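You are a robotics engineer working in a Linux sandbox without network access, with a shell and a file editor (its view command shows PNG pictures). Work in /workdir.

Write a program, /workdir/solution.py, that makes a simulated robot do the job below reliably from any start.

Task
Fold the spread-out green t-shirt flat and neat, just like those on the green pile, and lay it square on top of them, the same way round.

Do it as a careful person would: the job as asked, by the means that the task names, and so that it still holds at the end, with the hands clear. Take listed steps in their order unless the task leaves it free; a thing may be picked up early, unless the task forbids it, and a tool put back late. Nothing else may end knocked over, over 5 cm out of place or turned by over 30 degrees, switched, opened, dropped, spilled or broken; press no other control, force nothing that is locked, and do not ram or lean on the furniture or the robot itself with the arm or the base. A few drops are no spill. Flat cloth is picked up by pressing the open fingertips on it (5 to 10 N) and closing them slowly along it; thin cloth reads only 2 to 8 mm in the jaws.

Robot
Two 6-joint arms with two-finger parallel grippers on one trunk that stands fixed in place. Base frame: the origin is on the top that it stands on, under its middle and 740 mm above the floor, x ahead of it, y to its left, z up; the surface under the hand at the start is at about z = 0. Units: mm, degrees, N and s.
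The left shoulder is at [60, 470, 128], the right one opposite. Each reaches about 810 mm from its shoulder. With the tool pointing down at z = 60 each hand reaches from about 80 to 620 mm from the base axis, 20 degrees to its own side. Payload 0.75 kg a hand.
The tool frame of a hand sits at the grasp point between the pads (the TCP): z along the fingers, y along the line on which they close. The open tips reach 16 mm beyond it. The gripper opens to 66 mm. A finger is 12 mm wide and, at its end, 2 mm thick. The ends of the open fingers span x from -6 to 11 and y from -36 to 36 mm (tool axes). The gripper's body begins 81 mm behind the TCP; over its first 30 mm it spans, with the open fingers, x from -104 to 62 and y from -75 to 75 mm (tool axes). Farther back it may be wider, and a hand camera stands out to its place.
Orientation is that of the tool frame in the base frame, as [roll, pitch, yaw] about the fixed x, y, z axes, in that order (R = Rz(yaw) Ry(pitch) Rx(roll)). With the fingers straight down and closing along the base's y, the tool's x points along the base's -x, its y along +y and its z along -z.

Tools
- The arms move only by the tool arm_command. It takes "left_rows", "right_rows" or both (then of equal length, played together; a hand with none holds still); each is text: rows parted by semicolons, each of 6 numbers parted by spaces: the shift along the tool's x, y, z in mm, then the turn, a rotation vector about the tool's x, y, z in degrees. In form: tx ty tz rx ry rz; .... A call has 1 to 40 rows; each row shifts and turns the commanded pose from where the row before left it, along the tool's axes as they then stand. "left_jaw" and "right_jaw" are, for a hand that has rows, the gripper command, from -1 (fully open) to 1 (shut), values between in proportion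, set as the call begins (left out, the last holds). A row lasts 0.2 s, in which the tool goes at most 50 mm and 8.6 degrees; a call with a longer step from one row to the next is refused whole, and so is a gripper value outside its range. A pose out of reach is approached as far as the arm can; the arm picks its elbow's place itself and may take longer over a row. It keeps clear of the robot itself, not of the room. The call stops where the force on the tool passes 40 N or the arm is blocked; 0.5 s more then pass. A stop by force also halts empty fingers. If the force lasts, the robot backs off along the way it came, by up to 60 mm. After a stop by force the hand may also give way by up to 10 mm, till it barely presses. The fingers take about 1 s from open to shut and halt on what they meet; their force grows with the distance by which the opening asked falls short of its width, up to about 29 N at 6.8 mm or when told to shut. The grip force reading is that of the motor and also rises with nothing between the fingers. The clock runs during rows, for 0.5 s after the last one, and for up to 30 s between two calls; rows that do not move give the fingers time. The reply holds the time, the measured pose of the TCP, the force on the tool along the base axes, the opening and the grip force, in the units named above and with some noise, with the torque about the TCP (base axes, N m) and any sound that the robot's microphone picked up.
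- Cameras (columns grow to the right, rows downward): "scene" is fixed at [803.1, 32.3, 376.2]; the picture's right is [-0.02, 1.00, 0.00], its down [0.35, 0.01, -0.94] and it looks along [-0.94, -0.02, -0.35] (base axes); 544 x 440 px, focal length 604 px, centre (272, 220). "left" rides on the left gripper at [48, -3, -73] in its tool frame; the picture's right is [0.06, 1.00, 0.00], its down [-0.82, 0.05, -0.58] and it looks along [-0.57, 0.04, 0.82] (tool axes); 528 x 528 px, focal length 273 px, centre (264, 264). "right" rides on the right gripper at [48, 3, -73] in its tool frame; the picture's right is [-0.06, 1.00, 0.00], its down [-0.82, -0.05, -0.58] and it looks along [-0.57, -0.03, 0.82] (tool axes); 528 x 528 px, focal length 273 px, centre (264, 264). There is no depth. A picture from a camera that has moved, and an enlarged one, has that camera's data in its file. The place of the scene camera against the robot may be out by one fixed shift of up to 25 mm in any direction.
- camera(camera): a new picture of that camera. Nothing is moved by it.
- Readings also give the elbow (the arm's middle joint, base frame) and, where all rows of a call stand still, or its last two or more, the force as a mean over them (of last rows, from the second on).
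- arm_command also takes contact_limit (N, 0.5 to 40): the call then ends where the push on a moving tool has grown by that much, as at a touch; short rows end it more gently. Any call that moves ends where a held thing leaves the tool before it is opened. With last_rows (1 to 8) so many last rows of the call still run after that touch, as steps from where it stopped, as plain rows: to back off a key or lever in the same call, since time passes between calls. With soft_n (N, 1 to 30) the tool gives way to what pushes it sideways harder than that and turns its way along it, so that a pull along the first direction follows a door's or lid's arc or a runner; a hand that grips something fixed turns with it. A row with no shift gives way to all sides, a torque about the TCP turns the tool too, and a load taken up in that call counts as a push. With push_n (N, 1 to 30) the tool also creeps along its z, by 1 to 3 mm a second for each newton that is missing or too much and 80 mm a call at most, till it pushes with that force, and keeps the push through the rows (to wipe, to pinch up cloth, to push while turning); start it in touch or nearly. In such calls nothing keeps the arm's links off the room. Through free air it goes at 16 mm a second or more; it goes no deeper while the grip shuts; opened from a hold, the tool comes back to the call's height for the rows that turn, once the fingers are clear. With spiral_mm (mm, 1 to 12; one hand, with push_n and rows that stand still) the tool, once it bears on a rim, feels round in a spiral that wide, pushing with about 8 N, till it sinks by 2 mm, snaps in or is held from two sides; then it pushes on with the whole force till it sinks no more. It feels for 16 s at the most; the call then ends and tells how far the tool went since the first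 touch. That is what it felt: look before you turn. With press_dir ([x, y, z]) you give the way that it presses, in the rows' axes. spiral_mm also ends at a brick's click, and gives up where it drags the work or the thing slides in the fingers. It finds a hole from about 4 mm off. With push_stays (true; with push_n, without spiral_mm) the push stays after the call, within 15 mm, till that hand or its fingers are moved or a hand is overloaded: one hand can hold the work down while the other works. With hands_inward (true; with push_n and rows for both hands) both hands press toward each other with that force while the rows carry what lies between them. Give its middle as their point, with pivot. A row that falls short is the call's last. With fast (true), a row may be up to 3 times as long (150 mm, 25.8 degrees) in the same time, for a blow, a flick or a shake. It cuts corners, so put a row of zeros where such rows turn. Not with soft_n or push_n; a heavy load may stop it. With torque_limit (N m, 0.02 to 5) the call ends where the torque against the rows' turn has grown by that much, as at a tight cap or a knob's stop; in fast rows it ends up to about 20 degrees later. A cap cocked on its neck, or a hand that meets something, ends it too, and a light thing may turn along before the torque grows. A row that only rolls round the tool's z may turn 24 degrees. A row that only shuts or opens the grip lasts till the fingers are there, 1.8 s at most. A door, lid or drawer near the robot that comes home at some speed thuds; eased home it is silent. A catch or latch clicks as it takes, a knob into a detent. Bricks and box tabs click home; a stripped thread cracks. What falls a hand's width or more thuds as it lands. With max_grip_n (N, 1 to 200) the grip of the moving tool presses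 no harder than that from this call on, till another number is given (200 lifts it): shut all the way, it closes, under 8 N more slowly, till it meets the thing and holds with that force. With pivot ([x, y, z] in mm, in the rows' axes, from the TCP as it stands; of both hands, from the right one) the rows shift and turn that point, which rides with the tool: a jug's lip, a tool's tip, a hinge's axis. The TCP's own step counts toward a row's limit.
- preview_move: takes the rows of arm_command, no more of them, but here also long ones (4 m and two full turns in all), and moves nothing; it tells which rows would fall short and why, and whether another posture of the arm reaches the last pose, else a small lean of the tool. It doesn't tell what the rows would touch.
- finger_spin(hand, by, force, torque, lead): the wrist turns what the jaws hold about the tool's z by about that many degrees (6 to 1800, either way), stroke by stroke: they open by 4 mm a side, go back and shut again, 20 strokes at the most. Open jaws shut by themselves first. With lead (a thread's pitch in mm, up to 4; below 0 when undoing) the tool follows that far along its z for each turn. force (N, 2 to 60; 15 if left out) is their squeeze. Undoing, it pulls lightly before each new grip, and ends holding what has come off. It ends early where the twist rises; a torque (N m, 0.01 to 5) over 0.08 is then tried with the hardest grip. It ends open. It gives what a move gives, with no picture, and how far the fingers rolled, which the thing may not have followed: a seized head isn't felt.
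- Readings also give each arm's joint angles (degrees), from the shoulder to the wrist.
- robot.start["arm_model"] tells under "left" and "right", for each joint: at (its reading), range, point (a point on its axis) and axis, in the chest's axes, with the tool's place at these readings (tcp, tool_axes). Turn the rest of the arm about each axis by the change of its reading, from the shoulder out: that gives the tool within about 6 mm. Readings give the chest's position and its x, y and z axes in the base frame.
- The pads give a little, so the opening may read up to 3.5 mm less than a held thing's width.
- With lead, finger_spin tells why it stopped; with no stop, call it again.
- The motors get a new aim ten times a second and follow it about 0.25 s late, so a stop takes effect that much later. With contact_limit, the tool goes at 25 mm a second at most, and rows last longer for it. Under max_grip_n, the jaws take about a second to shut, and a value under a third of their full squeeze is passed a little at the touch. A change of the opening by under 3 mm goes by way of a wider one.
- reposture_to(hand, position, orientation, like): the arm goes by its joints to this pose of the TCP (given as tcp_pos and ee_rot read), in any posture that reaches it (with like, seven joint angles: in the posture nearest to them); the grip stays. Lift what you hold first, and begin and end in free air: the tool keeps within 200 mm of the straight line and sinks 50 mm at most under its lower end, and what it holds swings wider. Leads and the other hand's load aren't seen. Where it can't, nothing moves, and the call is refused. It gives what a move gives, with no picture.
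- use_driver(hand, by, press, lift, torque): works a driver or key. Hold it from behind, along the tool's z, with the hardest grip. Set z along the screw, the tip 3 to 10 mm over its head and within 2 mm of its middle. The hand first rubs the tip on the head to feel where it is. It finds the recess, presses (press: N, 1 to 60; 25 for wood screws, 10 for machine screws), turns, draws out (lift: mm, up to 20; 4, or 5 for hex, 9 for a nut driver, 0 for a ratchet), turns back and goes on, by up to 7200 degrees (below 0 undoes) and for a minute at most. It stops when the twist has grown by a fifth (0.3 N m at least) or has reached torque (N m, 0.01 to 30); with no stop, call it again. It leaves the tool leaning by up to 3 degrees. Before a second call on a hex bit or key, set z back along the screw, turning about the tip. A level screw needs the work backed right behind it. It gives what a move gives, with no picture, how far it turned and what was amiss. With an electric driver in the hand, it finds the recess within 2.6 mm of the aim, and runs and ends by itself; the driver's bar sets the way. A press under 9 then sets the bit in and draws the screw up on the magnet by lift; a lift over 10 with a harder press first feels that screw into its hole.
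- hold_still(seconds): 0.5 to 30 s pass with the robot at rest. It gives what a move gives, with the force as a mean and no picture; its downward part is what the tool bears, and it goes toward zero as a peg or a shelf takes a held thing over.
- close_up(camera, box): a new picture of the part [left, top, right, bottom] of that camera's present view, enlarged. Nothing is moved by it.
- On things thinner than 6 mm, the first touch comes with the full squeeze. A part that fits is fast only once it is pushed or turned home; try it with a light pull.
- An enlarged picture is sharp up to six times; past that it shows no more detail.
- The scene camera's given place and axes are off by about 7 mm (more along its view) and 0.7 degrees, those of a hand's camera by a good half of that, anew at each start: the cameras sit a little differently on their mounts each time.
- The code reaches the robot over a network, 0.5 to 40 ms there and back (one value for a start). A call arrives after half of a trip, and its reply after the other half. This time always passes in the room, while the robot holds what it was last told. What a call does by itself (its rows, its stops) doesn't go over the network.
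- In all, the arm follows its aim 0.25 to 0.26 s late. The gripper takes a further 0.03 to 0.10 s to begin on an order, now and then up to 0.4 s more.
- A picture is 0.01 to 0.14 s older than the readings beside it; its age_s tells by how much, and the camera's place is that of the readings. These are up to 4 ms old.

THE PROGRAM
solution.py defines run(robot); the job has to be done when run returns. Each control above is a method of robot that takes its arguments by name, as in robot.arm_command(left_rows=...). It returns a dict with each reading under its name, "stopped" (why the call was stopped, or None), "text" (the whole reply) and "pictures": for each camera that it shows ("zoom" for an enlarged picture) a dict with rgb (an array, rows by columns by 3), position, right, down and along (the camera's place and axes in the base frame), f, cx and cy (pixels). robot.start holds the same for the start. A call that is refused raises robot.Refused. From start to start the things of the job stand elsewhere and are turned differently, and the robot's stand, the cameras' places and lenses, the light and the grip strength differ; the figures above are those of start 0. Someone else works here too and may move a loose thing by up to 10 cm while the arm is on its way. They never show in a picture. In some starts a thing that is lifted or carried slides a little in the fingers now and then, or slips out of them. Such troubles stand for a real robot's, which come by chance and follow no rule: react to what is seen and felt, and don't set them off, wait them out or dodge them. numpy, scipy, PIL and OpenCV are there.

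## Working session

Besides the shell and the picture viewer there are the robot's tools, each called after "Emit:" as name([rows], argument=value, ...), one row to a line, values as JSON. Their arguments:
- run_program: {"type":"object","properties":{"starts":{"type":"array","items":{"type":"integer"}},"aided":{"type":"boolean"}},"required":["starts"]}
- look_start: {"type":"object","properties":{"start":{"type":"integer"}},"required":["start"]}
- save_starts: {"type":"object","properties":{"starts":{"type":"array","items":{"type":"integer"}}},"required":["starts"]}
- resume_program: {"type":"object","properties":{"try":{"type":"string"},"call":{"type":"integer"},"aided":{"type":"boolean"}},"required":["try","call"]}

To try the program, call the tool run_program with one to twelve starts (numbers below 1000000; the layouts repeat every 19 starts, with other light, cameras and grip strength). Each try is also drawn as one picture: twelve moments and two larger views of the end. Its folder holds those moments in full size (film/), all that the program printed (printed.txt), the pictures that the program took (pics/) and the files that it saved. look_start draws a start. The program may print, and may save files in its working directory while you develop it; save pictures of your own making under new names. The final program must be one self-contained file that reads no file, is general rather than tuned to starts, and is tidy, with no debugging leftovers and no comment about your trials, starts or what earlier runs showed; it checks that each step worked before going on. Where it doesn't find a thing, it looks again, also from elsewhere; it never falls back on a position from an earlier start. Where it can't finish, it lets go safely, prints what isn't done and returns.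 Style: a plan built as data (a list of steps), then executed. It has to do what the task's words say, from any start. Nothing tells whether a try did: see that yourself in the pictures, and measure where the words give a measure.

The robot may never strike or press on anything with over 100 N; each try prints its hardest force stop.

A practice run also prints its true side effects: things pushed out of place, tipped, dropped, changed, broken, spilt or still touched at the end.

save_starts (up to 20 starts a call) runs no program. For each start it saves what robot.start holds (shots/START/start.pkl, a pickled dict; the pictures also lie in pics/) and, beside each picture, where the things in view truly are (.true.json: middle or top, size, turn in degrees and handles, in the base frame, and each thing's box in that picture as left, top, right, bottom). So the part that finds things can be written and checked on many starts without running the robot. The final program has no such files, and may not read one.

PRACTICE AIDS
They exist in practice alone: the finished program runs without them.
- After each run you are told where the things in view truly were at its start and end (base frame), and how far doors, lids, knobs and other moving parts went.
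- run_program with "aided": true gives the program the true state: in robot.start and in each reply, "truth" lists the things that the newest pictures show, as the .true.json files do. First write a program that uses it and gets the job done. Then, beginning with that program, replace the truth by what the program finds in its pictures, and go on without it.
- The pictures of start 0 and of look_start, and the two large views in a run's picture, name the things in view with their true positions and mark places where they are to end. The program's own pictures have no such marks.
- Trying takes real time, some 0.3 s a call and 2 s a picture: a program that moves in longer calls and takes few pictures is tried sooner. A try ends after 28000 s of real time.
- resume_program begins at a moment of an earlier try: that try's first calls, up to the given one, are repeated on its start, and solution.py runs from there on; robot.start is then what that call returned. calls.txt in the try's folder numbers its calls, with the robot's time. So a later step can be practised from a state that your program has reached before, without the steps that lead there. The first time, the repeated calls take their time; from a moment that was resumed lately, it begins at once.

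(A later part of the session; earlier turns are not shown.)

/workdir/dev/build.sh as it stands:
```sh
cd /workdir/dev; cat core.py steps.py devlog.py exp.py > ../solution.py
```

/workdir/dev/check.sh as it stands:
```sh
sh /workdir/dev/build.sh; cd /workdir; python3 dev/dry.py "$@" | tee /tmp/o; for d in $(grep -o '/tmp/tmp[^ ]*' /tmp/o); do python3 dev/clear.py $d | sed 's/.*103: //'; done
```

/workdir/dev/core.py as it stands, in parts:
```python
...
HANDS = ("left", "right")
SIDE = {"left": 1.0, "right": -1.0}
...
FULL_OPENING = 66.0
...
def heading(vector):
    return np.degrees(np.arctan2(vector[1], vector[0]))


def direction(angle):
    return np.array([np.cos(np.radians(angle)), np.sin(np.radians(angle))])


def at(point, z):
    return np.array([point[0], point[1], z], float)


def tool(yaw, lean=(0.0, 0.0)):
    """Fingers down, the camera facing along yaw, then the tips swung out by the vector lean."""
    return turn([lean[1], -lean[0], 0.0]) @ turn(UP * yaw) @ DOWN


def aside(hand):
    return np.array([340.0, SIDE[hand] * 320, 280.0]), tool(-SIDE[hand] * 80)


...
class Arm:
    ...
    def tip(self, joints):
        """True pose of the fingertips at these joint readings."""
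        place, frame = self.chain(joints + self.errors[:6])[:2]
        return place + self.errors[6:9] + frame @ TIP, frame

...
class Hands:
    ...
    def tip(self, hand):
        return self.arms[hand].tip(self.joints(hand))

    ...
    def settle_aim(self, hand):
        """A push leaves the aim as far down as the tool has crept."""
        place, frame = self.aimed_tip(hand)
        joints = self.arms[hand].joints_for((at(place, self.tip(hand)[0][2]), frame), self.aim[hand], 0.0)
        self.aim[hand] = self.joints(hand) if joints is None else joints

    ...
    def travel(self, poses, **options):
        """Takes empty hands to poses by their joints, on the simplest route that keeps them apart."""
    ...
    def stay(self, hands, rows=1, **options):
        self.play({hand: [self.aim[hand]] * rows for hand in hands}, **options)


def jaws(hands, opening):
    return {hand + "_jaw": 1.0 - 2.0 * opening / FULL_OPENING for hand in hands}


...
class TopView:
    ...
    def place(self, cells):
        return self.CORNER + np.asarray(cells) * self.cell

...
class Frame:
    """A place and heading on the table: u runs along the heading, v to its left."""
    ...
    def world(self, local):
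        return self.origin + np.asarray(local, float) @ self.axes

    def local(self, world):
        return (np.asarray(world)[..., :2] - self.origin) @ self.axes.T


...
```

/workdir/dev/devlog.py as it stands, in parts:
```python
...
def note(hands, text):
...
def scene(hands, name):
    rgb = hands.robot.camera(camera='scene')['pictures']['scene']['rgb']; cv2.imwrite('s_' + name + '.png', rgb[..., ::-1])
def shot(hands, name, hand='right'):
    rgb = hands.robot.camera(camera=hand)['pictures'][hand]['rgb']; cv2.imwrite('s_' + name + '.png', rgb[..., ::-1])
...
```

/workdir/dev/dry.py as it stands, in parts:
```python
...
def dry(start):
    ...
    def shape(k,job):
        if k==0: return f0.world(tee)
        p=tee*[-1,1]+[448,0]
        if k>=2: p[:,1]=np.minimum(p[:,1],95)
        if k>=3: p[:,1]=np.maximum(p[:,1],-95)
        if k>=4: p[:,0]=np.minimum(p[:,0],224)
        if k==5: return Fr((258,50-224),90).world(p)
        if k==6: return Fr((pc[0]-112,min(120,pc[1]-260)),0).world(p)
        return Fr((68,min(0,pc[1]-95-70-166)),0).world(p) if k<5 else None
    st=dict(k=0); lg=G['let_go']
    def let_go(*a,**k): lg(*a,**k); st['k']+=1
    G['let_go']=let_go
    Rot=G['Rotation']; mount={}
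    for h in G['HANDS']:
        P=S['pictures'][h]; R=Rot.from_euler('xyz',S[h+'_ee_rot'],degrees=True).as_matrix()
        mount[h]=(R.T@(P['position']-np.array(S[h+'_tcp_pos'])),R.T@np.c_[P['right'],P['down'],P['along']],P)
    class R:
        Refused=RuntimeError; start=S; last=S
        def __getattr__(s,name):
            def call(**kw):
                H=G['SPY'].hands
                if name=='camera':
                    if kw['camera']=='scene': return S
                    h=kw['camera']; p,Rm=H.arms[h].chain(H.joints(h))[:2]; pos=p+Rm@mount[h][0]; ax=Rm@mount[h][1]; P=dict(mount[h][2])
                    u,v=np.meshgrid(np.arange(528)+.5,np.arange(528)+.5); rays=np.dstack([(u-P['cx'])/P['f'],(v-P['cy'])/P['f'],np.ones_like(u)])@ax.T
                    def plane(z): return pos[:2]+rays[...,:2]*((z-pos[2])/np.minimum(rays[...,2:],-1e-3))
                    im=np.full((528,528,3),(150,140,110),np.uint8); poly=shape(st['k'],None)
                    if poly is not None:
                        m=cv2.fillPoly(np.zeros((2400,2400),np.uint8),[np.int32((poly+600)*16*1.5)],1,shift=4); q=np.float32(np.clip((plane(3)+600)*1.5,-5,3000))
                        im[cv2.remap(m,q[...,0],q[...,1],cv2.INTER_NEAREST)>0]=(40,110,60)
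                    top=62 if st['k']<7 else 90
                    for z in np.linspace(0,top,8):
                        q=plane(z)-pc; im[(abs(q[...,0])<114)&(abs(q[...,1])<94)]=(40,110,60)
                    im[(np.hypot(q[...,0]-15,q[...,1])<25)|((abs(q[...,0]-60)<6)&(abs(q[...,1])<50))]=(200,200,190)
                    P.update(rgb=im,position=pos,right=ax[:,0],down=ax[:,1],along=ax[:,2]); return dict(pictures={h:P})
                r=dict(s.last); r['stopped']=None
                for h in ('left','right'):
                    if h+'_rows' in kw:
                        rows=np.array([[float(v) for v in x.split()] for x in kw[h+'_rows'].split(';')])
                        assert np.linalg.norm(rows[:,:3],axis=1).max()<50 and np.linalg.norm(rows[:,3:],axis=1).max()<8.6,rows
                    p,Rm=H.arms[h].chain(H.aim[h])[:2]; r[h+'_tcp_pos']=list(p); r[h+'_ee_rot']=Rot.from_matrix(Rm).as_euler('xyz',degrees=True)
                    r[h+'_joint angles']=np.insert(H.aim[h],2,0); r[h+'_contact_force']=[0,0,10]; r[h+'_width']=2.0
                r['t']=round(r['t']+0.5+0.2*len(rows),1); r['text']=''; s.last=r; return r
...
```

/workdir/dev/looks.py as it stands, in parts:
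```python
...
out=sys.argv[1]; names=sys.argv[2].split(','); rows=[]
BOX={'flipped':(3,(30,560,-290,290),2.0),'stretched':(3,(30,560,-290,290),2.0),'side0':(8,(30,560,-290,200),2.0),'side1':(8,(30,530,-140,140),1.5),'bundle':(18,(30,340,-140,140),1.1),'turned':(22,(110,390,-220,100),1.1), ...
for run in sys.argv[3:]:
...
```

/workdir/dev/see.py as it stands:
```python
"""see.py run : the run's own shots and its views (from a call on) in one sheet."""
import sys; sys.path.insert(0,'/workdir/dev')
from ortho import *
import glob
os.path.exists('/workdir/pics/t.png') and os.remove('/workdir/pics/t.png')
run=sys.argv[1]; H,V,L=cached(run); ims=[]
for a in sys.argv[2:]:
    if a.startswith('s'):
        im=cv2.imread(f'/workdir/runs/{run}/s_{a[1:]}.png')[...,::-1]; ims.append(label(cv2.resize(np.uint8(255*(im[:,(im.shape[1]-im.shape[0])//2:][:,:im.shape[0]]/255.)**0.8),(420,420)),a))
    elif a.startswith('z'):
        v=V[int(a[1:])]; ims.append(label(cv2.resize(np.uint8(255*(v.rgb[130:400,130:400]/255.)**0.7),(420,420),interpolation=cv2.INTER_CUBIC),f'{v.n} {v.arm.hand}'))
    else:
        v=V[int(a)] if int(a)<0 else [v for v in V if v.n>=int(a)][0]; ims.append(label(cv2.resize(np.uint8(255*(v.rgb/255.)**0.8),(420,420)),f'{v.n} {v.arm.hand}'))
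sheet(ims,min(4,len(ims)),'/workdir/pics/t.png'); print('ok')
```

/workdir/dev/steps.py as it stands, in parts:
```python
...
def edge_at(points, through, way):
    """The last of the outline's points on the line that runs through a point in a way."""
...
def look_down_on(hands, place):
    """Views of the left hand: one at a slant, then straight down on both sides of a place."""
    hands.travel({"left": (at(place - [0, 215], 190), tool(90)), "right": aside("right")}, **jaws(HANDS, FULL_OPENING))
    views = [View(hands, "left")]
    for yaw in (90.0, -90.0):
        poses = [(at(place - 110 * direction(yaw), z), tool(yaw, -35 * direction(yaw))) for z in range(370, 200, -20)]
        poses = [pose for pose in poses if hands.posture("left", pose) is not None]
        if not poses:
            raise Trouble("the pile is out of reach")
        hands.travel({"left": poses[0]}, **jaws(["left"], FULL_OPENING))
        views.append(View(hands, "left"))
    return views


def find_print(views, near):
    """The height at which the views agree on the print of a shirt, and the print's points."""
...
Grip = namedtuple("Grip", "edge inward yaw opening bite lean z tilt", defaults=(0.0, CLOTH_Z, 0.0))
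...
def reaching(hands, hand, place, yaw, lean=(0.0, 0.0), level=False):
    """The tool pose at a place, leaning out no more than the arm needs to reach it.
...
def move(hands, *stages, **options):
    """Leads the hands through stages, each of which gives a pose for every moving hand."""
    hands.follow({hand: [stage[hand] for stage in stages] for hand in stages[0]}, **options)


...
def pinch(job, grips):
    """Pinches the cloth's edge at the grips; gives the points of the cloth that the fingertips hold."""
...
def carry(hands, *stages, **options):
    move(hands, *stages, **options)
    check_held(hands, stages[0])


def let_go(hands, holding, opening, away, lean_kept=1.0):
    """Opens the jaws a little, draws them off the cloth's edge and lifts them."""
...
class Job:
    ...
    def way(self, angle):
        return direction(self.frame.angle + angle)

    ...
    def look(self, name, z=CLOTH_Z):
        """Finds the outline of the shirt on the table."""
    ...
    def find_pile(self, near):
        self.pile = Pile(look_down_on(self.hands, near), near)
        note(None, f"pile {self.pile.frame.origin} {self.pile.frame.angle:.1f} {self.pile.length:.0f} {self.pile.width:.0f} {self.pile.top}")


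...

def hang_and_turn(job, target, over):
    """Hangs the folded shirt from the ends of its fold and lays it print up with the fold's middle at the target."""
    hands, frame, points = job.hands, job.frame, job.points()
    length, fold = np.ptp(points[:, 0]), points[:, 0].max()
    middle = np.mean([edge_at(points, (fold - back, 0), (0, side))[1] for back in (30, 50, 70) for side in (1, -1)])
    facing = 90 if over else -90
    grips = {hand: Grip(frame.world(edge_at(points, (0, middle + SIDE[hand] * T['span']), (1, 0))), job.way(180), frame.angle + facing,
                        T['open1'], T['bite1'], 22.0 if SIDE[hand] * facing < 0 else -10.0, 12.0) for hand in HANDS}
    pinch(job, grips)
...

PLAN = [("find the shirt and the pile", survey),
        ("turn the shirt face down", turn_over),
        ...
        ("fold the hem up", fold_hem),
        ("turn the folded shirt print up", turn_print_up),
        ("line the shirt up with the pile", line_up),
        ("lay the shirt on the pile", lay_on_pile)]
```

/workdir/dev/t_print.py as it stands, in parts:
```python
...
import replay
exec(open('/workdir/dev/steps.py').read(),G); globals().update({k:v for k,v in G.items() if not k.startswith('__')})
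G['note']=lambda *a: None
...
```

View /workdir/pics/t.png

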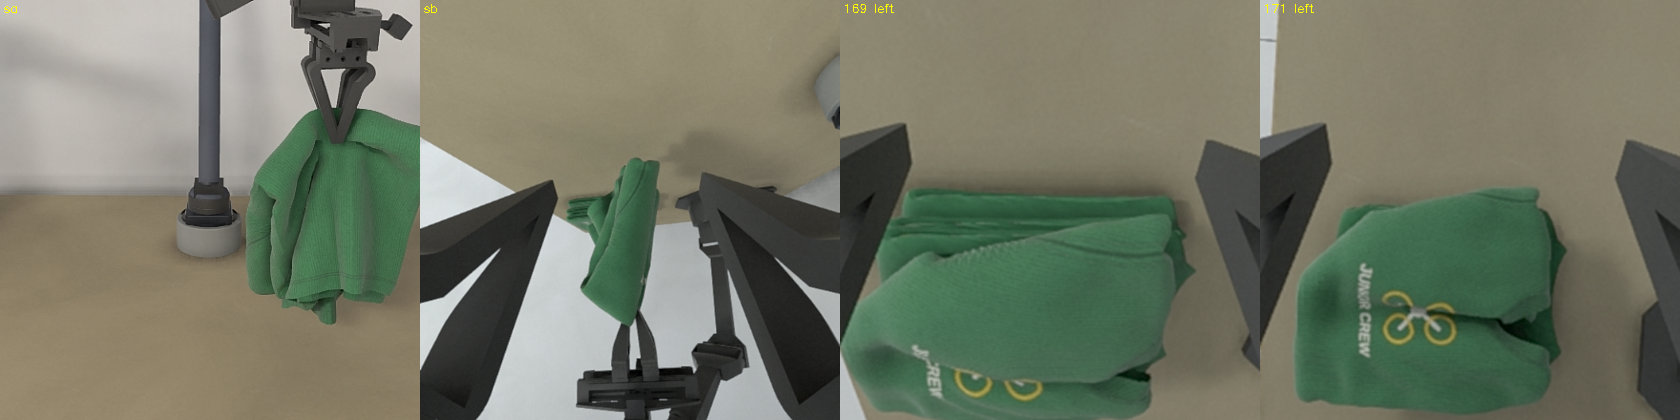

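```bash
cd /workdir && cp dev/steps.py dev/steps_v5.py && python3 - <<'EOF'
s=open('dev/steps.py').read()
a=s.index('def hang_and_turn(job'); b=s.index('PLAN = [')
new='''def fold_middle(job):
    """The middle of the edge at the far end of the frame."""
    points = job.points()
    end = points[:, 0].max()
    return np.mean([edge_at(points, (end - back, 0), (0, side))[1] for back in (30, 50, 70) for side in (1, -1)])


def double_over(job):
    """Hangs the folded shirt from its fold and lays it print up, with the fold turned back onto the collar.

    Doubled like this it is stiff enough for one hand, and only one hand reaches the pile."""
    hands, frame, points, middle = job.hands, job.frame, job.points(), fold_middle(job)
    length = np.ptp(points[:, 0])
    grips = {hand: Grip(frame.world(edge_at(points, (0, middle + SIDE[hand] * T['span']), (1, 0))), job.way(180), frame.angle + 90,
                        T['open1'], T['bite1'], lean, 12.0) for hand, lean in (("left", -10.0), ("right", 22.0))}
    pinch(job, grips)
    tips = [hands.tip(hand)[0][:2] for hand in HANDS]
    span, start = np.linalg.norm(tips[0] - tips[1]) / 2, np.mean(tips, 0)

    def stage(x, z, lean=0.0, taut=T['taut2']):
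        return {hand: reaching(hands, hand, (x, start[1] + SIDE[hand] * (span + taut), z), 90, (lean, grip.lean))
                for hand, grip in grips.items()}

    collar, flap = 400.0, T['flap']
    crease = collar - (length - flap) + T['early']
    carry(hands, stage(start[0], 45, taut=0), stage(start[0] - 20, 170), stage(start[0] + 20, length + 30), stage(collar, length + 25, 15), speed=130.0)
    carry(hands, stage(collar - 20, length - 25, 15), stage(crease, flap + 5, 10), stage(crease + 0.5 * flap, 0.85 * flap + 10, -10),
          stage(crease + flap - T['short'], 45, -20), speed=100.0)
    note(hands, "down")
    scene(hands, 'a')
    let_go(hands, HANDS, 44, (20, 0), 0.8)
    job.frame = Frame((collar, start[1]), 180)
    job.look("packet", 22.0)
    scene(hands, 'b')


def lay_on_pile(job):
    """Carries the doubled shirt to the pile by the middle of its crease."""
    hands, frame, points, hand = job.hands, job.frame, job.points(), "left"
    job.find_pile(job.pile.frame.origin)
    pile = job.pile
    grip = Grip(frame.world(edge_at(points, (0, fold_middle(job)), (1, 0))), job.way(180), frame.angle - 90, 64, T['bite'], 0.0, 22.0)
    pinch(job, {hand: grip})
    start = frame.local(hands.tip(hand)[0])
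    length = start[0] - points[:, 0].min()
    note(None, f"packet {np.ptp(points, axis=0)} length {length:.0f}")

    def over_table(back, z):
        return {hand: reaching(hands, hand, at(frame.world(start - [back, 0]), z), grip.yaw)}

    def over_pile(u, z, lean=0.0, v=0.0, twist=0.0):
        return {hand: reaching(hands, hand, at(pile.frame.world([u - pile.length / 2, v]), pile.top + z),
                               pile.frame.angle - 90 + twist, -lean * pile.frame.axes[0])}

    carry(hands, over_table(0, 40), over_table(30, 100), over_table(60, length + 60), speed=130.0)
    scene(hands, 'c')
    carry(hands, over_pile(40, length + 50, 0, -200, 100), over_pile(T['touch'], length + 40), speed=100.0)
    carry(hands, over_pile(T['touch'] + 10, length - 5), over_pile(length - 15, 45, 20), over_pile(length + T['more'], 28, 20), speed=80.0)
    note(hands, "laid")
    job.crease = pile.frame.local(hands.tip(hand)[0])
    let_go(hands, [hand], 56, 22 * pile.frame.axes[0], 0.4)
    look_down_on(hands, pile.frame.origin)
    note(hands, "LOOK end")


def open_out(job):
    """Turns the doubled part forward again."""
    hands, hand, pile = job.hands, "left", job.pile
    flap = T['flap'] - 20

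    def stage(u, z, lean=0.0):
        return {hand: reaching(hands, hand, at(pile.frame.world(job.crease + [u, 0]), pile.top + z), pile.frame.angle - 90, lean * pile.frame.axes[0])}

    hands.travel(stage(-T['at'], 100), **jaws([hand], T['open2']))
    move(hands, stage(-T['at'], 35), speed=80.0)
    press = dict(push_n=T['press2'], press_dir=[float(-z) for z in hands.tip(hand)[1][2]])
    hands.stay([hand], 8, **press)
    note(hands, "pressed")
    hands.stay([hand], 2, **press, **jaws([hand], 0))
    note(hands, "shut")
    hands.settle_aim(hand)
    carry(hands, stage(-T['at'], 55), stage(-0.6 * flap, 0.8 * flap + 20), stage(0, flap + 20), speed=80.0)
    shot(hands, 'd', 'left')
    carry(hands, stage(0.6 * flap, 0.8 * flap + 15, -10), stage(flap + T['pull'], 35, -20), speed=80.0)
    let_go(hands, [hand], 44, 22 * pile.frame.axes[0], 0.4)
    views = look_down_on(hands, pile.frame.origin)
    note(hands, "LOOK end")
    height, points = find_print(views, pile.frame.origin)
    note(None, f"END height {height - pile.top} print shift {pile.frame.local(points).mean(0) - pile.frame.local(pile.print).mean(0)}")


'''
s=s[:a]+new+s[b:]
a=s.index('        ("turn the folded shirt print up"')
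s=s[:a]+'''        ("turn the folded shirt print up", double_over),
        ("lay the shirt on the pile", lay_on_pile),
        ("open it out", open_out)]
'''
open('dev/steps.py','w').write(s)
s=open('dev/dry.py').read()
a=s.index("        if k==5:"); b=s.index("        return Fr((68")
s=s[:a]+"        if k==5: p[:,0]=np.minimum(p[:,0],125); return Fr((400,min(0,pc[1]-331)),180).world(p)\n"+s[b:]
s=s.replace("st['k']<7 else 90","st['k']<6 else 90")
open('dev/dry.py','w').write(s)
s=open('dev/looks.py').read()
s=s.replace("'turned':(22,(110,390,-220,100),1.1)","'packet':(35,(210,470,-140,140),1.1)")
open('dev/looks.py','w').write(s)
EOF
cat > dev/exp.py <<'EOF'
T = dict(v=29, taut=8, slack=-3, vs=228, twist=130, allow=16, allow2=28, arc=0.92, lean=32, swing=35, spread=4, hem=42, bite=46,
         span=73, open1=56, bite1=38, taut2=3, flap=100, early=0, short=15, touch=0, more=0, at=60, open2=36, press2=5.0, pull=10)
RESUME = ('018', 5)
def variant(start):
    return {}
EOF
sh dev/check.sh 0 3 2| cut -c1-300
```

```text
0 /tmp/tmp74x0jkix_start0 [170] END height 28.0 print shift [-0.2 -0.1]
3 /tmp/tmpy91gg1y6_start3 [170] END height 27.0 print shift [0.7 0.1]
2 /tmp/tmpy1z2cf63_start2 [170] END height 28.0 print shift [0. 0.]
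pole 120 arms 13; 124: pole 345 arms 45; 125: pole 268 arms 17
pole 123 arms 14; 111: pole 116 arms 49; 124: pole 345 arms 43; 125: pole 268 arms 15
pole 119 arms 14; 111: pole 117 arms 49; 124: pole 344 arms 42; 125: pole 268 arms 15
```

Emit:
resume_program(try="018_start0", call=109, aided=true)

```text
start 0: the program ran to its end; ended at 281 s after 62 calls; force stops 0; side effects: ct tee is still touched; picture: runs/025_start0/film.png
truly, at the start (base frame, mm): green t-shirt middle [319.0, 12.0, 2.0], its own corners (two of the hem, then the upper outer ends) [[81.0, 170.0, 2.0], [94.0, -163.0, 2.0], [443.0, -235.0, 3.0], [424.0, 269.0, 3.0]], the middle of its top edge [522.0, 20.0, 2.0], 100% lying open; folded green t-shirt middle [374.0, 409.0, 52.0], turned 90.0 degrees; folded green t-shirt middle [368.0, 415.0, 31.0], turned 91.0 degrees; folded green t-shirt middle [365.0, 411.0, 10.0], turned 89.0 degrees
truly, at the end (base frame, mm): green t-shirt middle [355.0, 499.0, 150.0], its own corners (two of the hem, then the upper outer ends) [[385.0, 459.0, 202.0], [398.0, 492.0, 154.0], [321.0, 463.0, 82.0], [348.0, 527.0, 69.0]], the middle of its top edge [413.0, 422.0, 64.0], 16% lying open; folded green t-shirt middle [374.0, 409.0, 52.0], turned 90.0 degrees; folded green t-shirt middle [368.0, 415.0, 31.0], turned 91.0 degrees; folded green t-shirt middle [365.0, 411.0, 10.0], turned 89.0 degrees
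```

```bash
cd /workdir && tail -n +9 runs/025_start0/notes.txt | cut -c1-250; python3 dev/see.py 025_start0 sa sb z-12 sc z-6 z-5 sd -2
```

```text
[119] shut t=175.1 | l [279.3 78.4 8.4] aim [278.7 78.5 8.8] Fz 10.2 w 7.2 | r [285.4 -67.3 9.7] aim [291.4 -70.7 25. ] Fz 8.7 w 7.2 
[121] down t=182.7 | l [356.6 84.1 36.1] aim [359.8 81.5 45. ] Fz -0.6 w 6.2 | r [349.9 -71.1 35.7] aim [359.8 -70.4 45. ] Fz 0.4 w 6.7 
[130] LOOK packet t=193.6 TRUE top 54 mid [325, 13, 21] neck [391, 6, 2] own [[338, 141, 2], [347, -50, 5], [300, 40, 5], [343, 14, 3]] corners [[400, -73, 23], [407, 101, 12], [260, 115, 24], [264, -92, 15]] 
[131] STEP 6 
[137] pile [382.7 408.7] 1.5 221 182 57.0 
[139] sighted left n 301 miss 3.2 shift -3.3 
[141] hover t=216.6 | l [276.3 20.7 30.1] aim [274.3 17.5 35. ] Fz 3.4 w 66.0 
[142] pressed t=218.3 | l [276.2 20.7 13.6] aim [274.3 17.5 35. ] Fz 5.4 w 66.0 
[143] pressed t=220.0 | l [276.7 19.6 10.9] aim [274.3 17.5 35. ] Fz 9.8 w 66.0 
[144] shut t=222.5 | l [277.6 19.6 6.9] aim [274.3 17.5 35. ] Fz 9.2 w 3.8 
[144] packet [157.5 237. ] length 140 
[148] laid t=233.8 | l [407.6 412.3 77.3] aim [412.6 409.5 85. ] Fz 1.4 w 3.4 
[156] LOOK end t=249.3 TRUE top 361 mid [356, 486, 153] neck [350, 353, 94] own [[369, 556, 203], [339, 586, 144], [379, 405, 63], [382, 489, 65]] corners [[446, 494, 85], [329, 586, 124], [282, 380, 82], [368, 346, 81]] 
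[156] STEP 7 
[159] pressed t=254.7 | l [348.7 414.2 75. ] aim [347.6 410.7 92. ] Fz 4.6 w 35.5 
[160] shut t=260.4 | l [348.4 413.5 70.9] aim [347.6 410.7 92. ] Fz 8.4 w 6.5 
[171] LOOK end t=280.6 TRUE top 364 mid [355, 499, 150] neck [413, 422, 64] own [[385, 458, 202], [398, 492, 154], [321, 463, 82], [348, 527, 69]] corners [[438, 542, 68], [318, 569, 123], [289, 420, 69], [426, 402, 72]] 
[171] END height 25.0 print shift [22.5 9.3] 
ok
```

View /workdir/pics/t.png

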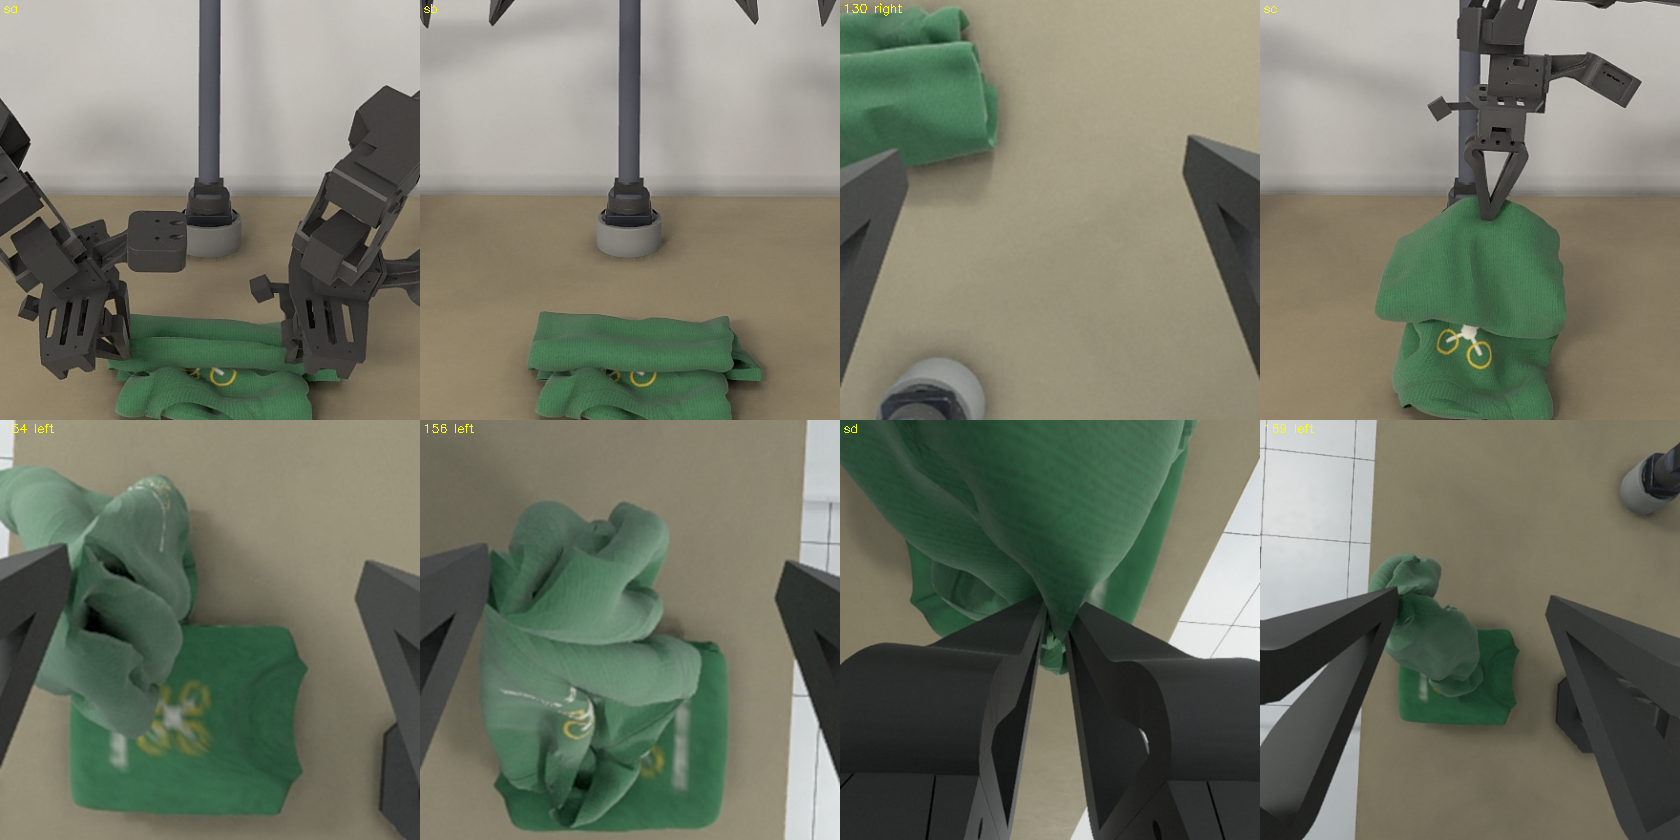

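```bash
cd /workdir && cp dev/steps.py dev/steps_v6.py && python3 - <<'EOF'
s=open('dev/steps.py').read()
a=s.index('def double_over(job'); b=s.index('PLAN = [')
new='''def lay_on_pile(job):
    """Hangs the folded shirt from a corner of its fold, turns it round and lays it on the pile along the diagonal."""
    hands, frame, points, hand, side = job.hands, job.frame, job.points(), "left", T['side']
    job.find_pile(job.pile.frame.origin)
    pile = job.pile
    length, fold, middle = np.ptp(points[:, 0]), points[:, 0].max(), fold_middle(job)
    width = 2 * side * (edge_at(points, (fold - 40, 0), (0, side))[1] - middle)
    slant = heading((length, width))
    corner = edge_at(points, (fold, middle + side * width / 2), direction(side * slant))
    grip = Grip(frame.world(corner), job.way(180 + side * slant), frame.angle + side * slant - 90, 60, T['bite'], 0.0, 12.0)
    pinch(job, {hand: grip})
    start = hands.tip(hand)[0][:2]
    local = frame.local(start)
    diagonal = np.hypot(length, width) - 30
    way = direction(pile.frame.angle - side * slant)
    end = pile.frame.world([local[0] - fold + length / 2, middle - local[1]]) - T['end'] * way
    yaw = heading(way) + 90

    def over_table(back, z, lean=0.0):
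        return {hand: reaching(hands, hand, at(start + back * grip.inward, z), grip.yaw, -lean * grip.inward)}

    def over_pile(back, z, lean=0.0):
        return {hand: reaching(hands, hand, at(end - back * way, pile.top + z), yaw, -lean * way)}

    carry(hands, over_table(0, 40), over_table(T['back'] / 2, 170), over_table(T['back'], diagonal + 35), speed=130.0)
    scene(hands, 'a')
    between = {hand: reaching(hands, hand, (300, 200, pile.top + diagonal + 20), (yaw + grip.yaw) / 2)}
    carry(hands, between, over_pile(diagonal - T['touch'], diagonal + 20), speed=100.0)
    hands.stay([hand], 5)
    carry(hands, over_pile(diagonal - T['touch'] - 15, diagonal - 25), over_pile(diagonal / 2, diagonal / 2, 10), over_pile(30, 45, 25), speed=100.0)
    short = end - 30 * way - hands.tip(hand)[0][:2]
    carry(hands, {hand: reaching(hands, hand, at(end + short, pile.top + 24), yaw, -25 * way)}, speed=60.0)
    note(hands, "laid")
    let_go(hands, [hand], 44, 22 * way, 0.4)
    views = look_down_on(hands, pile.frame.origin)
    note(hands, "LOOK end")
    height, points = find_print(views, pile.frame.origin)
    note(None, f"END height {height - pile.top} print shift {pile.frame.local(points).mean(0) - pile.frame.local(pile.print).mean(0)}")


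'''
s=s[:a]+new+s[b:]
a=s.index('        ("turn the folded shirt print up"')
s=s[:a]+'''        ("lay the shirt on the pile", lay_on_pile)]
'''
open('dev/steps.py','w').write(s)
s=open('dev/dry.py').read()
a=s.index("        if k==5:"); b=s.index("        return Fr((68")
s=s[:a]+s[b:]
s=s.replace("st['k']<6 else 90","st['k']<5 else 90")
open('dev/dry.py','w').write(s)
EOF
cat > dev/exp.py <<'EOF'
T = dict(v=29, taut=8, slack=-3, vs=228, twist=130, allow=16, allow2=28, arc=0.92, lean=32, swing=35, spread=4, hem=42,
         bite=48, side=1, end=10, back=90, touch=10)
RESUME = ('018', 5)
def variant(start):
    return {}
EOF
sh dev/check.sh 0 3 2| cut -c1-300
```

```text
0 /tmp/tmpdopoybap_start0 [135] END height 28.0 print shift [-0.2 -0.1]
3 /tmp/tmp9r1btz_1_start3 [135] END height 27.0 print shift [0.7 0.1]
2 /tmp/tmp27mkr3va_start2 [135] END height 28.0 print shift [0. 0.]
pole 120 arms 13
pole 123 arms 14
pole 119 arms 14
```

Emit:
resume_program(try="018_start0", call=109, aided=true)

```text
start 0: the program ran to its end; ended at 206 s after 26 calls; force stops 0; side effects: none; picture: runs/026_start0/film.png
truly, at the start (base frame, mm): green t-shirt middle [319.0, 12.0, 2.0], its own corners (two of the hem, then the upper outer ends) [[81.0, 170.0, 2.0], [94.0, -163.0, 2.0], [443.0, -235.0, 3.0], [424.0, 269.0, 3.0]], the middle of its top edge [522.0, 20.0, 2.0], 100% lying open; folded green t-shirt middle [374.0, 409.0, 52.0], turned 90.0 degrees; folded green t-shirt middle [368.0, 415.0, 31.0], turned 91.0 degrees; folded green t-shirt middle [365.0, 411.0, 10.0], turned 89.0 degrees
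truly, at the end (base frame, mm): green t-shirt middle [373.0, 434.0, 77.0], its own corners (two of the hem, then the upper outer ends) [[325.0, 393.0, 63.0], [342.0, 457.0, 65.0], [306.0, 426.0, 64.0], [368.0, 459.0, 81.0]], the middle of its top edge [272.0, 432.0, 64.0], 27% lying open; folded green t-shirt middle [374.0, 409.0, 52.0], turned 90.0 degrees; folded green t-shirt middle [368.0, 415.0, 31.0], turned 91.0 degrees; folded green t-shirt middle [365.0, 411.0, 10.0], turned 89.0 degrees
```

```bash
cd /workdir && tail -n +4 runs/026_start0/notes.txt | cut -c1-250; python3 dev/see.py 026_start0 sa -3 z-2 z-1
```

```text
[117] sighted left n 292 miss 2.4 shift -3.8 
[119] hover t=174.4 | l [275.8 88.5 20.3] aim [276.1 85.3 24.8] Fz 3.7 w 59.8 
[120] pressed t=176.1 | l [276.5 87. 8.3] aim [276.1 85.3 24.8] Fz 9.6 w 59.5 
[121] shut t=178.2 | l [272.4 82.9 7.2] aim [276.1 85.3 24.8] Fz 9.4 w 6.5 
[127] laid t=194.4 | l [467.7 344.1 74.2] aim [470.6 337.4 81. ] Fz 0.4 w 6.2 
[135] LOOK end t=206.3 TRUE top 107 mid [373, 434, 77] neck [272, 432, 64] own [[325, 393, 63], [342, 457, 65], [306, 426, 64], [368, 459, 81]] corners [[407, 550, 29], [277, 529, 75], [274, 352, 65], [464, 325, 81]] 
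[135] END height 48.0 print shift [-36.3 15.7] 
ok
```

View /workdir/pics/t.png

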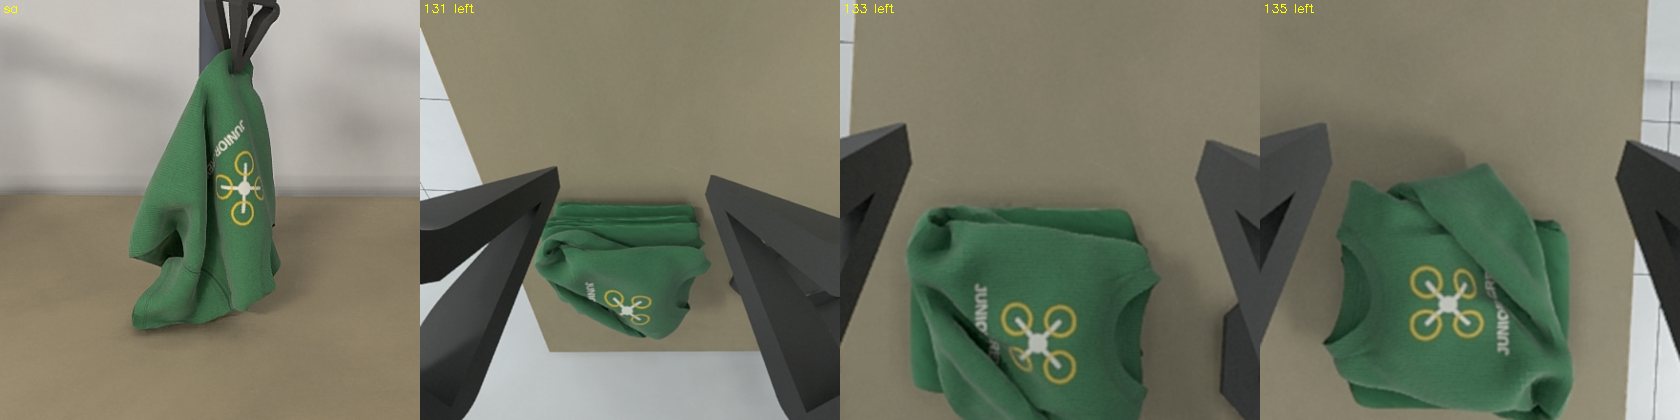

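```bash
cd /workdir && cp dev/steps.py dev/steps_v7.py && python3 - <<'EOF'
s=open('dev/steps.py').read()
a=s.index('def lay_on_pile(job'); b=s.index('PLAN = [')
new='''def draw_out(job):
    """Draws the folded shirt away from the mast."""
    hands, frame, points, hand = job.hands, job.frame, job.points(), "left"
    grip = Grip(frame.world(edge_at(points, (0, fold_middle(job)), (1, 0))), job.way(180), frame.angle - 90, 50, 34, 0.0, 12.0)
    pinch(job, {hand: grip})
    start = hands.tip(hand)[0][:2]
    carry(hands, *[{hand: reaching(hands, hand, at(start + [x, 0], z), grip.yaw, (-lean, 0))} for x, z, lean in ((10, 25, 5), (90, 25, 15))], speed=100.0)
    let_go(hands, [hand], 44, (20, 0))
    job.frame = Frame(frame.origin + [90, 0], frame.angle)
    job.look("bundle", 12.0)


def lay_on_pile(job):
    """Hangs the folded shirt from its collar and hem, turns it round and lays it on the pile."""
    hands, frame, points, hand = job.hands, job.frame, job.points(), "left"
    job.find_pile(job.pile.frame.origin)
    pile = job.pile
    fold, middle = points[:, 0].max(), fold_middle(job)
    grip = Grip(frame.world(edge_at(points, (0, middle), (-1, 0))), job.way(0), frame.angle - 90, 64, T['bite'], 0.0, 6.0, T['tilt'])
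    pinch(job, {hand: grip})
    start = hands.tip(hand)[0][:2]
    length = fold - frame.local(start)[0]
    way = -pile.frame.axes[0]
    end = pile.frame.world([pile.length / 2 - length - T['end'], 0])
    yaw = pile.frame.angle + 90

    def over_table(back, z, lean=0.0):
        return {hand: reaching(hands, hand, at(start + back * grip.inward, z), grip.yaw, -lean * grip.inward)}

    def over_pile(back, z, lean=0.0):
        return {hand: reaching(hands, hand, at(end - back * way, pile.top + z), yaw, -lean * way)}

    carry(hands, over_table(0, 40), over_table(0.3 * length, 0.7 * length), over_table(0.8 * length, length + 35), speed=130.0)
    scene(hands, 'a')
    between = {hand: reaching(hands, hand, (350, 200, pile.top + length + 30), (yaw + grip.yaw) / 2)}
    carry(hands, between, over_pile(length - T['touch'], length + 25), speed=100.0)
    hands.stay([hand], 5)
    carry(hands, over_pile(length - T['touch'] - 15, length - 20), over_pile(length / 2, length / 2 + 10), over_pile(30, 45), speed=100.0)
    short = end - 30 * way - hands.tip(hand)[0][:2]
    carry(hands, {hand: reaching(hands, hand, at(end + short, pile.top + 24), yaw)}, speed=60.0)
    note(hands, "laid")
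    let_go(hands, [hand], 44, 15 * way, 0.4)
    views = look_down_on(hands, pile.frame.origin)
    note(hands, "LOOK end")
    height, points = find_print(views, pile.frame.origin)
    note(None, f"END height {height - pile.top} print shift {pile.frame.local(points).mean(0) - pile.frame.local(pile.print).mean(0)}")


'''
s=s[:a]+new+s[b:]
s=s.replace('''        ("lay the shirt on the pile", lay_on_pile)]''','''        ("draw it out", draw_out),
        ("lay the shirt on the pile", lay_on_pile)]''')
open('dev/steps.py','w').write(s)
s=open('dev/dry.py').read()
s=s.replace("        return Fr((68","        if k==5: return Fr((158,min(0,pc[1]-331)),0).world(p)\n        return Fr((68")
s=s.replace("st['k']<5 else 90","st['k']<6 else 90")
open('dev/dry.py','w').write(s)
EOF
cat > dev/exp.py <<'EOF'
T = dict(v=29, taut=8, slack=-3, vs=228, twist=130, allow=16, allow2=28, arc=0.92, lean=32, swing=35, spread=4, hem=42,
         bite=50, tilt=4, end=5, touch=10)
RESUME = ('018', 5)
def variant(start):
    return {}
EOF
sh dev/check.sh 0 3 2| cut -c1-300
```

```text
0 /tmp/tmph5femp5i_start0 [150] END height 28.0 print shift [-0.2 -0.1]
3 /tmp/tmpy_297872_start3 [150] END height 27.0 print shift [0.7 0.1]
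2 /tmp/tmpiuhxzzx6_start2 [150] END height 28.0 print shift [0. 0.]
pole 120 arms 13
pole 123 arms 14
pole 119 arms 14
```

Emit:
resume_program(try="018_start0", call=109, aided=true)

```text
start 0: the program ran to its end; ended at 225 s after 42 calls; force stops 0; side effects: none; picture: runs/027_start0/film.png
truly, at the start (base frame, mm): green t-shirt middle [319.0, 12.0, 2.0], its own corners (two of the hem, then the upper outer ends) [[81.0, 170.0, 2.0], [94.0, -163.0, 2.0], [443.0, -235.0, 3.0], [424.0, 269.0, 3.0]], the middle of its top edge [522.0, 20.0, 2.0], 100% lying open; folded green t-shirt middle [374.0, 409.0, 52.0], turned 90.0 degrees; folded green t-shirt middle [368.0, 415.0, 31.0], turned 91.0 degrees; folded green t-shirt middle [365.0, 411.0, 10.0], turned 89.0 degrees
truly, at the end (base frame, mm): green t-shirt middle [373.0, 429.0, 82.0], its own corners (two of the hem, then the upper outer ends) [[272.0, 354.0, 76.0], [298.0, 447.0, 101.0], [375.0, 384.0, 73.0], [367.0, 453.0, 79.0]], the middle of its top edge [305.0, 416.0, 73.0], 24% lying open; folded green t-shirt middle [374.0, 409.0, 52.0], turned 90.0 degrees; folded green t-shirt middle [368.0, 415.0, 31.0], turned 91.0 degrees; folded green t-shirt middle [365.0, 411.0, 10.0], turned 89.0 degrees
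```

```bash
cd /workdir && tail -n +8 runs/027_start0/notes.txt | cut -c1-250; python3 dev/see.py 027_start0 sa z-3 z-2 z-1
```

```text
[125] LOOK bundle t=174.3 TRUE top 37 mid [285, 10, 12] neck [170, 9, 2] own [[178, 61, 9], [191, -41, 29], [275, 56, 21], [284, -14, 15]] corners [[382, -83, 13], [376, 104, 19], [174, 89, 9], [173, -69, 12]] 
[125] STEP 6 
[131] pile [382.6 408.8] 2.1 221 183 57.0 
[133] sighted left n 334 miss 2.0 shift -5.2 
[135] hover t=195.1 | l [194.4 11.5 14.5] aim [193.4 8.6 19. ] Fz 3.1 w 66.0 
[136] pressed t=196.8 | l [194.5 11.1 3.7] aim [193.4 8.6 19. ] Fz 16.1 w 66.0 
[137] shut t=198.9 | l [200.4 11.4 4. ] aim [193.4 8.6 19. ] Fz 8.8 w 4.8 
[143] laid t=213.7 | l [298.3 406.4 76. ] aim [296.1 402.9 81. ] Fz 0.6 w 3.8 
[151] LOOK end t=225.1 TRUE top 131 mid [373, 429, 82] neck [305, 416, 73] own [[272, 354, 76], [298, 447, 101], [375, 384, 73], [367, 453, 79]] corners [[433, 343, 80], [444, 531, 65], [264, 454, 75], [276, 325, 75]] 
[151] END height 27.0 print shift [37.4 -10.4] 
ok
```

View /workdir/pics/t.png

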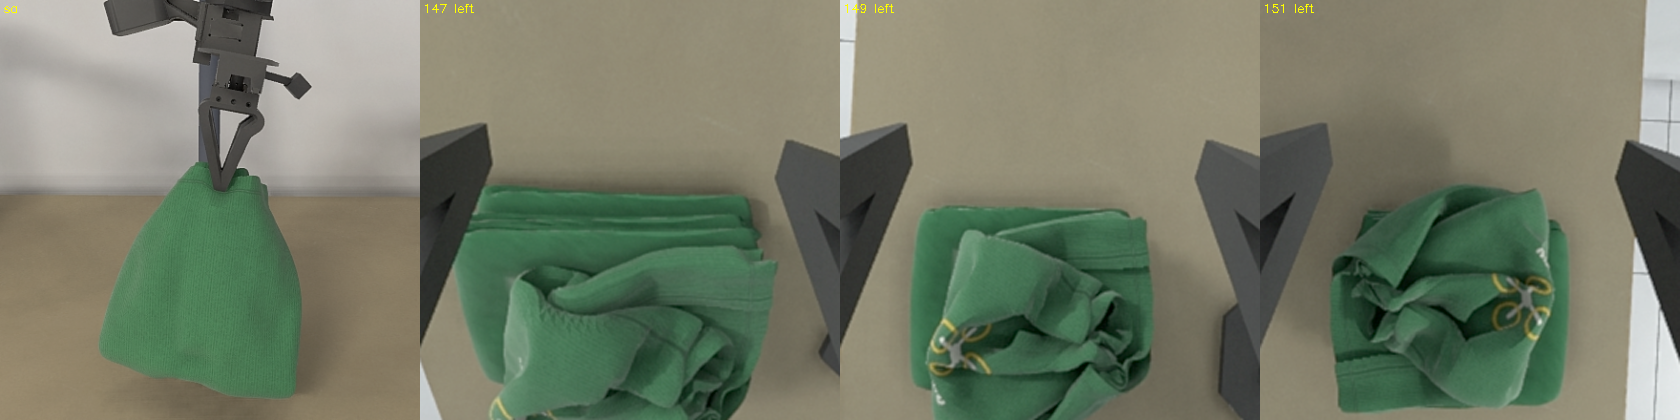

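```bash
cd /workdir && cp dev/steps.py dev/steps_v8.py && python3 - <<'EOF'
s=open('dev/steps.py').read()
a=s.index('def draw_out(job'); b=s.index('PLAN = [')
new='''def hang_and_turn(job, target, over, level=0.0):
    """Hangs the folded shirt from the ends of its fold and lays it print up with the fold's middle at the target."""
    hands, frame, points, middle = job.hands, job.frame, job.points(), fold_middle(job)
    length = np.ptp(points[:, 0])
    facing = 90 if over else -90
    grips = {hand: Grip(frame.world(edge_at(points, (0, middle + SIDE[hand] * T['span']), (1, 0))), job.way(180), frame.angle + facing,
                        T['open1'], T['bite1'], 22.0 if SIDE[hand] * facing < 0 else -10.0, 12.0) for hand in HANDS}
    pinch(job, grips)
    tips = [hands.tip(hand)[0][:2] for hand in HANDS]
    span = np.linalg.norm(tips[0] - tips[1]) / 2
    start = Frame(np.mean(tips, 0), frame.angle)
    twist = (target.angle + 180 * over - frame.angle + 180) % 360 - 180

    def stage(place, share, z, lean=0.0, taut=T['taut2']):
        line = Frame(place, frame.angle + share * twist)
        return {hand: reaching(hands, hand, at(line.world([0, SIDE[hand] * (span + taut)]), z), line.angle + facing,
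                               grip.lean * direction(line.angle + facing) - lean * target.axes[0]) for hand, grip in grips.items()}

    high = length + 30
    lifted, above = start.world([-80, 0]), target.world([T['touch'] - length - 0.4 * level, 0])
    carry(hands, stage(start.origin, 0, 45, taut=0), stage(start.world([-50, 0]), 0, 150), stage(lifted, 0, high), speed=130.0)
    carry(hands, stage((lifted + above) / 2, 0.5, high + level), stage(above, 1, high + level),
          stage(target.world([T['touch'] + 25 - length - 0.4 * level, 0]), 1, level + length - 30), stage(target.world([-40, 0]), 1, level + 60, T['lean1']),
          stage(target.world([-15, 0]), 1, level + 26, T['lean1']), speed=110.0)
    note(hands, "down")
    let_go(hands, HANDS, 44, 20 * target.axes[0], 0.8)
    job.frame = Frame(target.world([-length, 0]), target.angle)


def turn_print_up(job):
    hang_and_turn(job, Frame((258, 45), 90), True)
    job.look("turned", 14.0)


def slide_pile(job, goal):
    """Pushes the pile sideways by its lowest shirt until its middle is at the goal."""
    hands, pile, hand = job.hands, job.pile, "left"
    side = np.sign(goal.origin[1] - pile.frame.origin[1])

    def stage(frame, gap, z):
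        way = side * frame.axes[1]
        return {hand: reaching(hands, hand, at(frame.origin - way * (pile.width / 2 + gap), z), heading(way), 27 * way)}

    hands.travel(stage(pile.frame, 40, 130), **jaws([hand], FULL_OPENING))
    move(hands, stage(pile.frame, 35, 30), speed=100.0)
    z = 10 + np.clip(30 - hands.tip(hand)[0][2], 0, 12)
    move(hands, stage(pile.frame, 30, z), speed=60.0)
    note(hands, "beside")
    move(hands, stage(pile.frame, 5, z), stage(goal, 5, z), speed=60.0)
    note(hands, "pushed")
    move(hands, stage(goal, 35, z + 10), stage(goal, 45, 150))
    job.find_pile(goal.origin)


def draw_pile_in(job):
    job.find_pile(job.pile.frame.origin)
    job.home = job.pile.frame
    slide_pile(job, Frame((job.home.origin[0], T['in']), job.home.angle))


def lay_on_pile(job):
    pile = job.pile
    hang_and_turn(job, Frame(pile.frame.world([pile.length / 2, 0]), pile.frame.angle), False, pile.top)
    job.find_pile(pile.frame.origin)
    note(job.hands, "LOOK laid")
    note(None, f"END height {job.pile.top - pile.top} print shift {pile.frame.local(job.pile.print).mean(0) - pile.frame.local(pile.print).mean(0)}")


def put_pile_back(job):
    slide_pile(job, job.home)
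    note(job.hands, "LOOK end")


'''
s=s[:a]+new+s[b:]
a=s.index('        ("draw it out"')
s=s[:a]+'''        ("turn the folded shirt print up", turn_print_up),
        ("draw the pile in", draw_pile_in),
        ("lay the shirt on the pile", lay_on_pile),
        ("put the pile back", put_pile_back)]
'''
s=s.replace('''    hands.travel({"left": (at(place - [0, 215], 190), tool(90)), "right": aside("right")}, **jaws(HANDS, FULL_OPENING))''','''    side = 1 if place[1] > 300 else -1
    hands.travel({"left": (at(place - [0, side * 215], 190), tool(side * 90)), "right": aside("right")}, **jaws(HANDS, FULL_OPENING))''')
s=s.replace("for yaw in (90.0, -90.0):","for yaw in (side * 90.0, -side * 90.0):")
open('dev/steps.py','w').write(s)
s=open('dev/dry.py').read()
a=s.index("        if k==5:"); b=s.index("        return Fr((68")
s=s[:a]+"        if k==5: return Fr((258,45-224),90).world(p)\n"+s[b:]
s=s.replace("    G['let_go']=let_go\n","""    G['let_go']=let_go; sp=G['slide_pile']; st['pc']=pc
    def slide_pile(job,goal): st['pc']=goal.origin; sp(job,goal)
    G['slide_pile']=slide_pile
""").replace("q=plane(z)-pc","q=plane(z)-st['pc']")
open('dev/dry.py','w').write(s)
s=open('dev/looks.py').read()
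s=s.replace("'packet':(35,(210,470,-140,140),1.1)","'turned':(22,(110,390,-220,100),1.1)")
open('dev/looks.py','w').write(s)
EOF
cat > dev/exp.py <<'EOF'
T = {**dict(v=29, taut=8, slack=-3, vs=228, twist=130, allow=16, allow2=28, arc=0.92, lean=32, swing=35, spread=4, hem=42,
         span=73, open1=56, bite1=38, taut2=3, lean1=15, touch=10), 'in': 190}
RESUME = ('018', 5)
def variant(start):
    return {}
EOF
sh dev/check.sh 0 3 9 4| cut -c1-700
```

```text
0 /tmp/tmpvsdezzsk_start0 [177] LOOK end t=280.8
3 /tmp/tmpwvhrc_qn_start3 [177] LOOK end t=284.2
9 /tmp/tmpz5hfpfz5_start9 [177] LOOK end t=277.4
4 /tmp/tmpk69_6od__start4 [177] LOOK end t=283.8
pole 120 arms 13; 121: pole 54 arms 27; 122: pole 54 arms 58; 123: pole 53 arms 50; 124: pole 64 arms 26; 125: pole 76 arms 40; 148: pole 73 arms -18; 151: pole 72 arms 42; 152: pole 69 arms 45; 153: pole 69 arms 48; 154: pole 69 arms 48; 155: pole 69 arms 48; 156: pole 69 arms 48; 157: pole 54 arms 46; 158: pole 59 arms 44
pole 123 arms 14; 111: pole 116 arms 49; 121: pole 55 arms 27; 122: pole 55 arms 56; 123: pole 54 arms 49; 124: pole 64 arms 25; 125: pole 76 arms 39; 148: pole 71 arms -2; 151: pole 69 arms 46; 152: pole 67 arms 49; 153: pole 67 arms 51; 154: pole 67 arms 51; 155: pole 67 arms 51; 156: pole 67 arms 51; 157: pole 51 arms 50; 158: pole 53 arms 49
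pole 112 arms 13; 111: pole 118 arms 44; 114: pole 207 arms 49; 121: pole 56 arms 24; 122: pole 56 arms 53; 123: pole 55 arms 46; 124: pole 66 arms 22; 125: pole 77 arms 39; 148: pole 76 arms -18; 151: pole 75 arms 41; 152: pole 72 arms 45; 153: pole 72 arms 47; 154: pole 72 arms 47; 155: pole 72 arms 47; 156: pole 72 arms 47; 157: pole 57 arms 46; 158: pole 62 arms 44
pole 123 arms 17; 111: pole 116 arms 46; 114: pole 208 arms 48; 115: pole 208 arms 50; 121: pole 56 arms 23; 122: pole 56 arms 52; 123: pole 55 arms 45; 124: pole 66 arms 21; 125: pole 77 arms 40; 148: pole 76 arms -18; 151: pole 75 arms 41; 152: pole 72 arms 44; 153: pole 72 arms 47; 154: pole 72 arms 47; 155: pole 72 arms 47; 156: pole 72 arms 47; 157: pole 57 arms 46; 158: pole 62 arms 44
```

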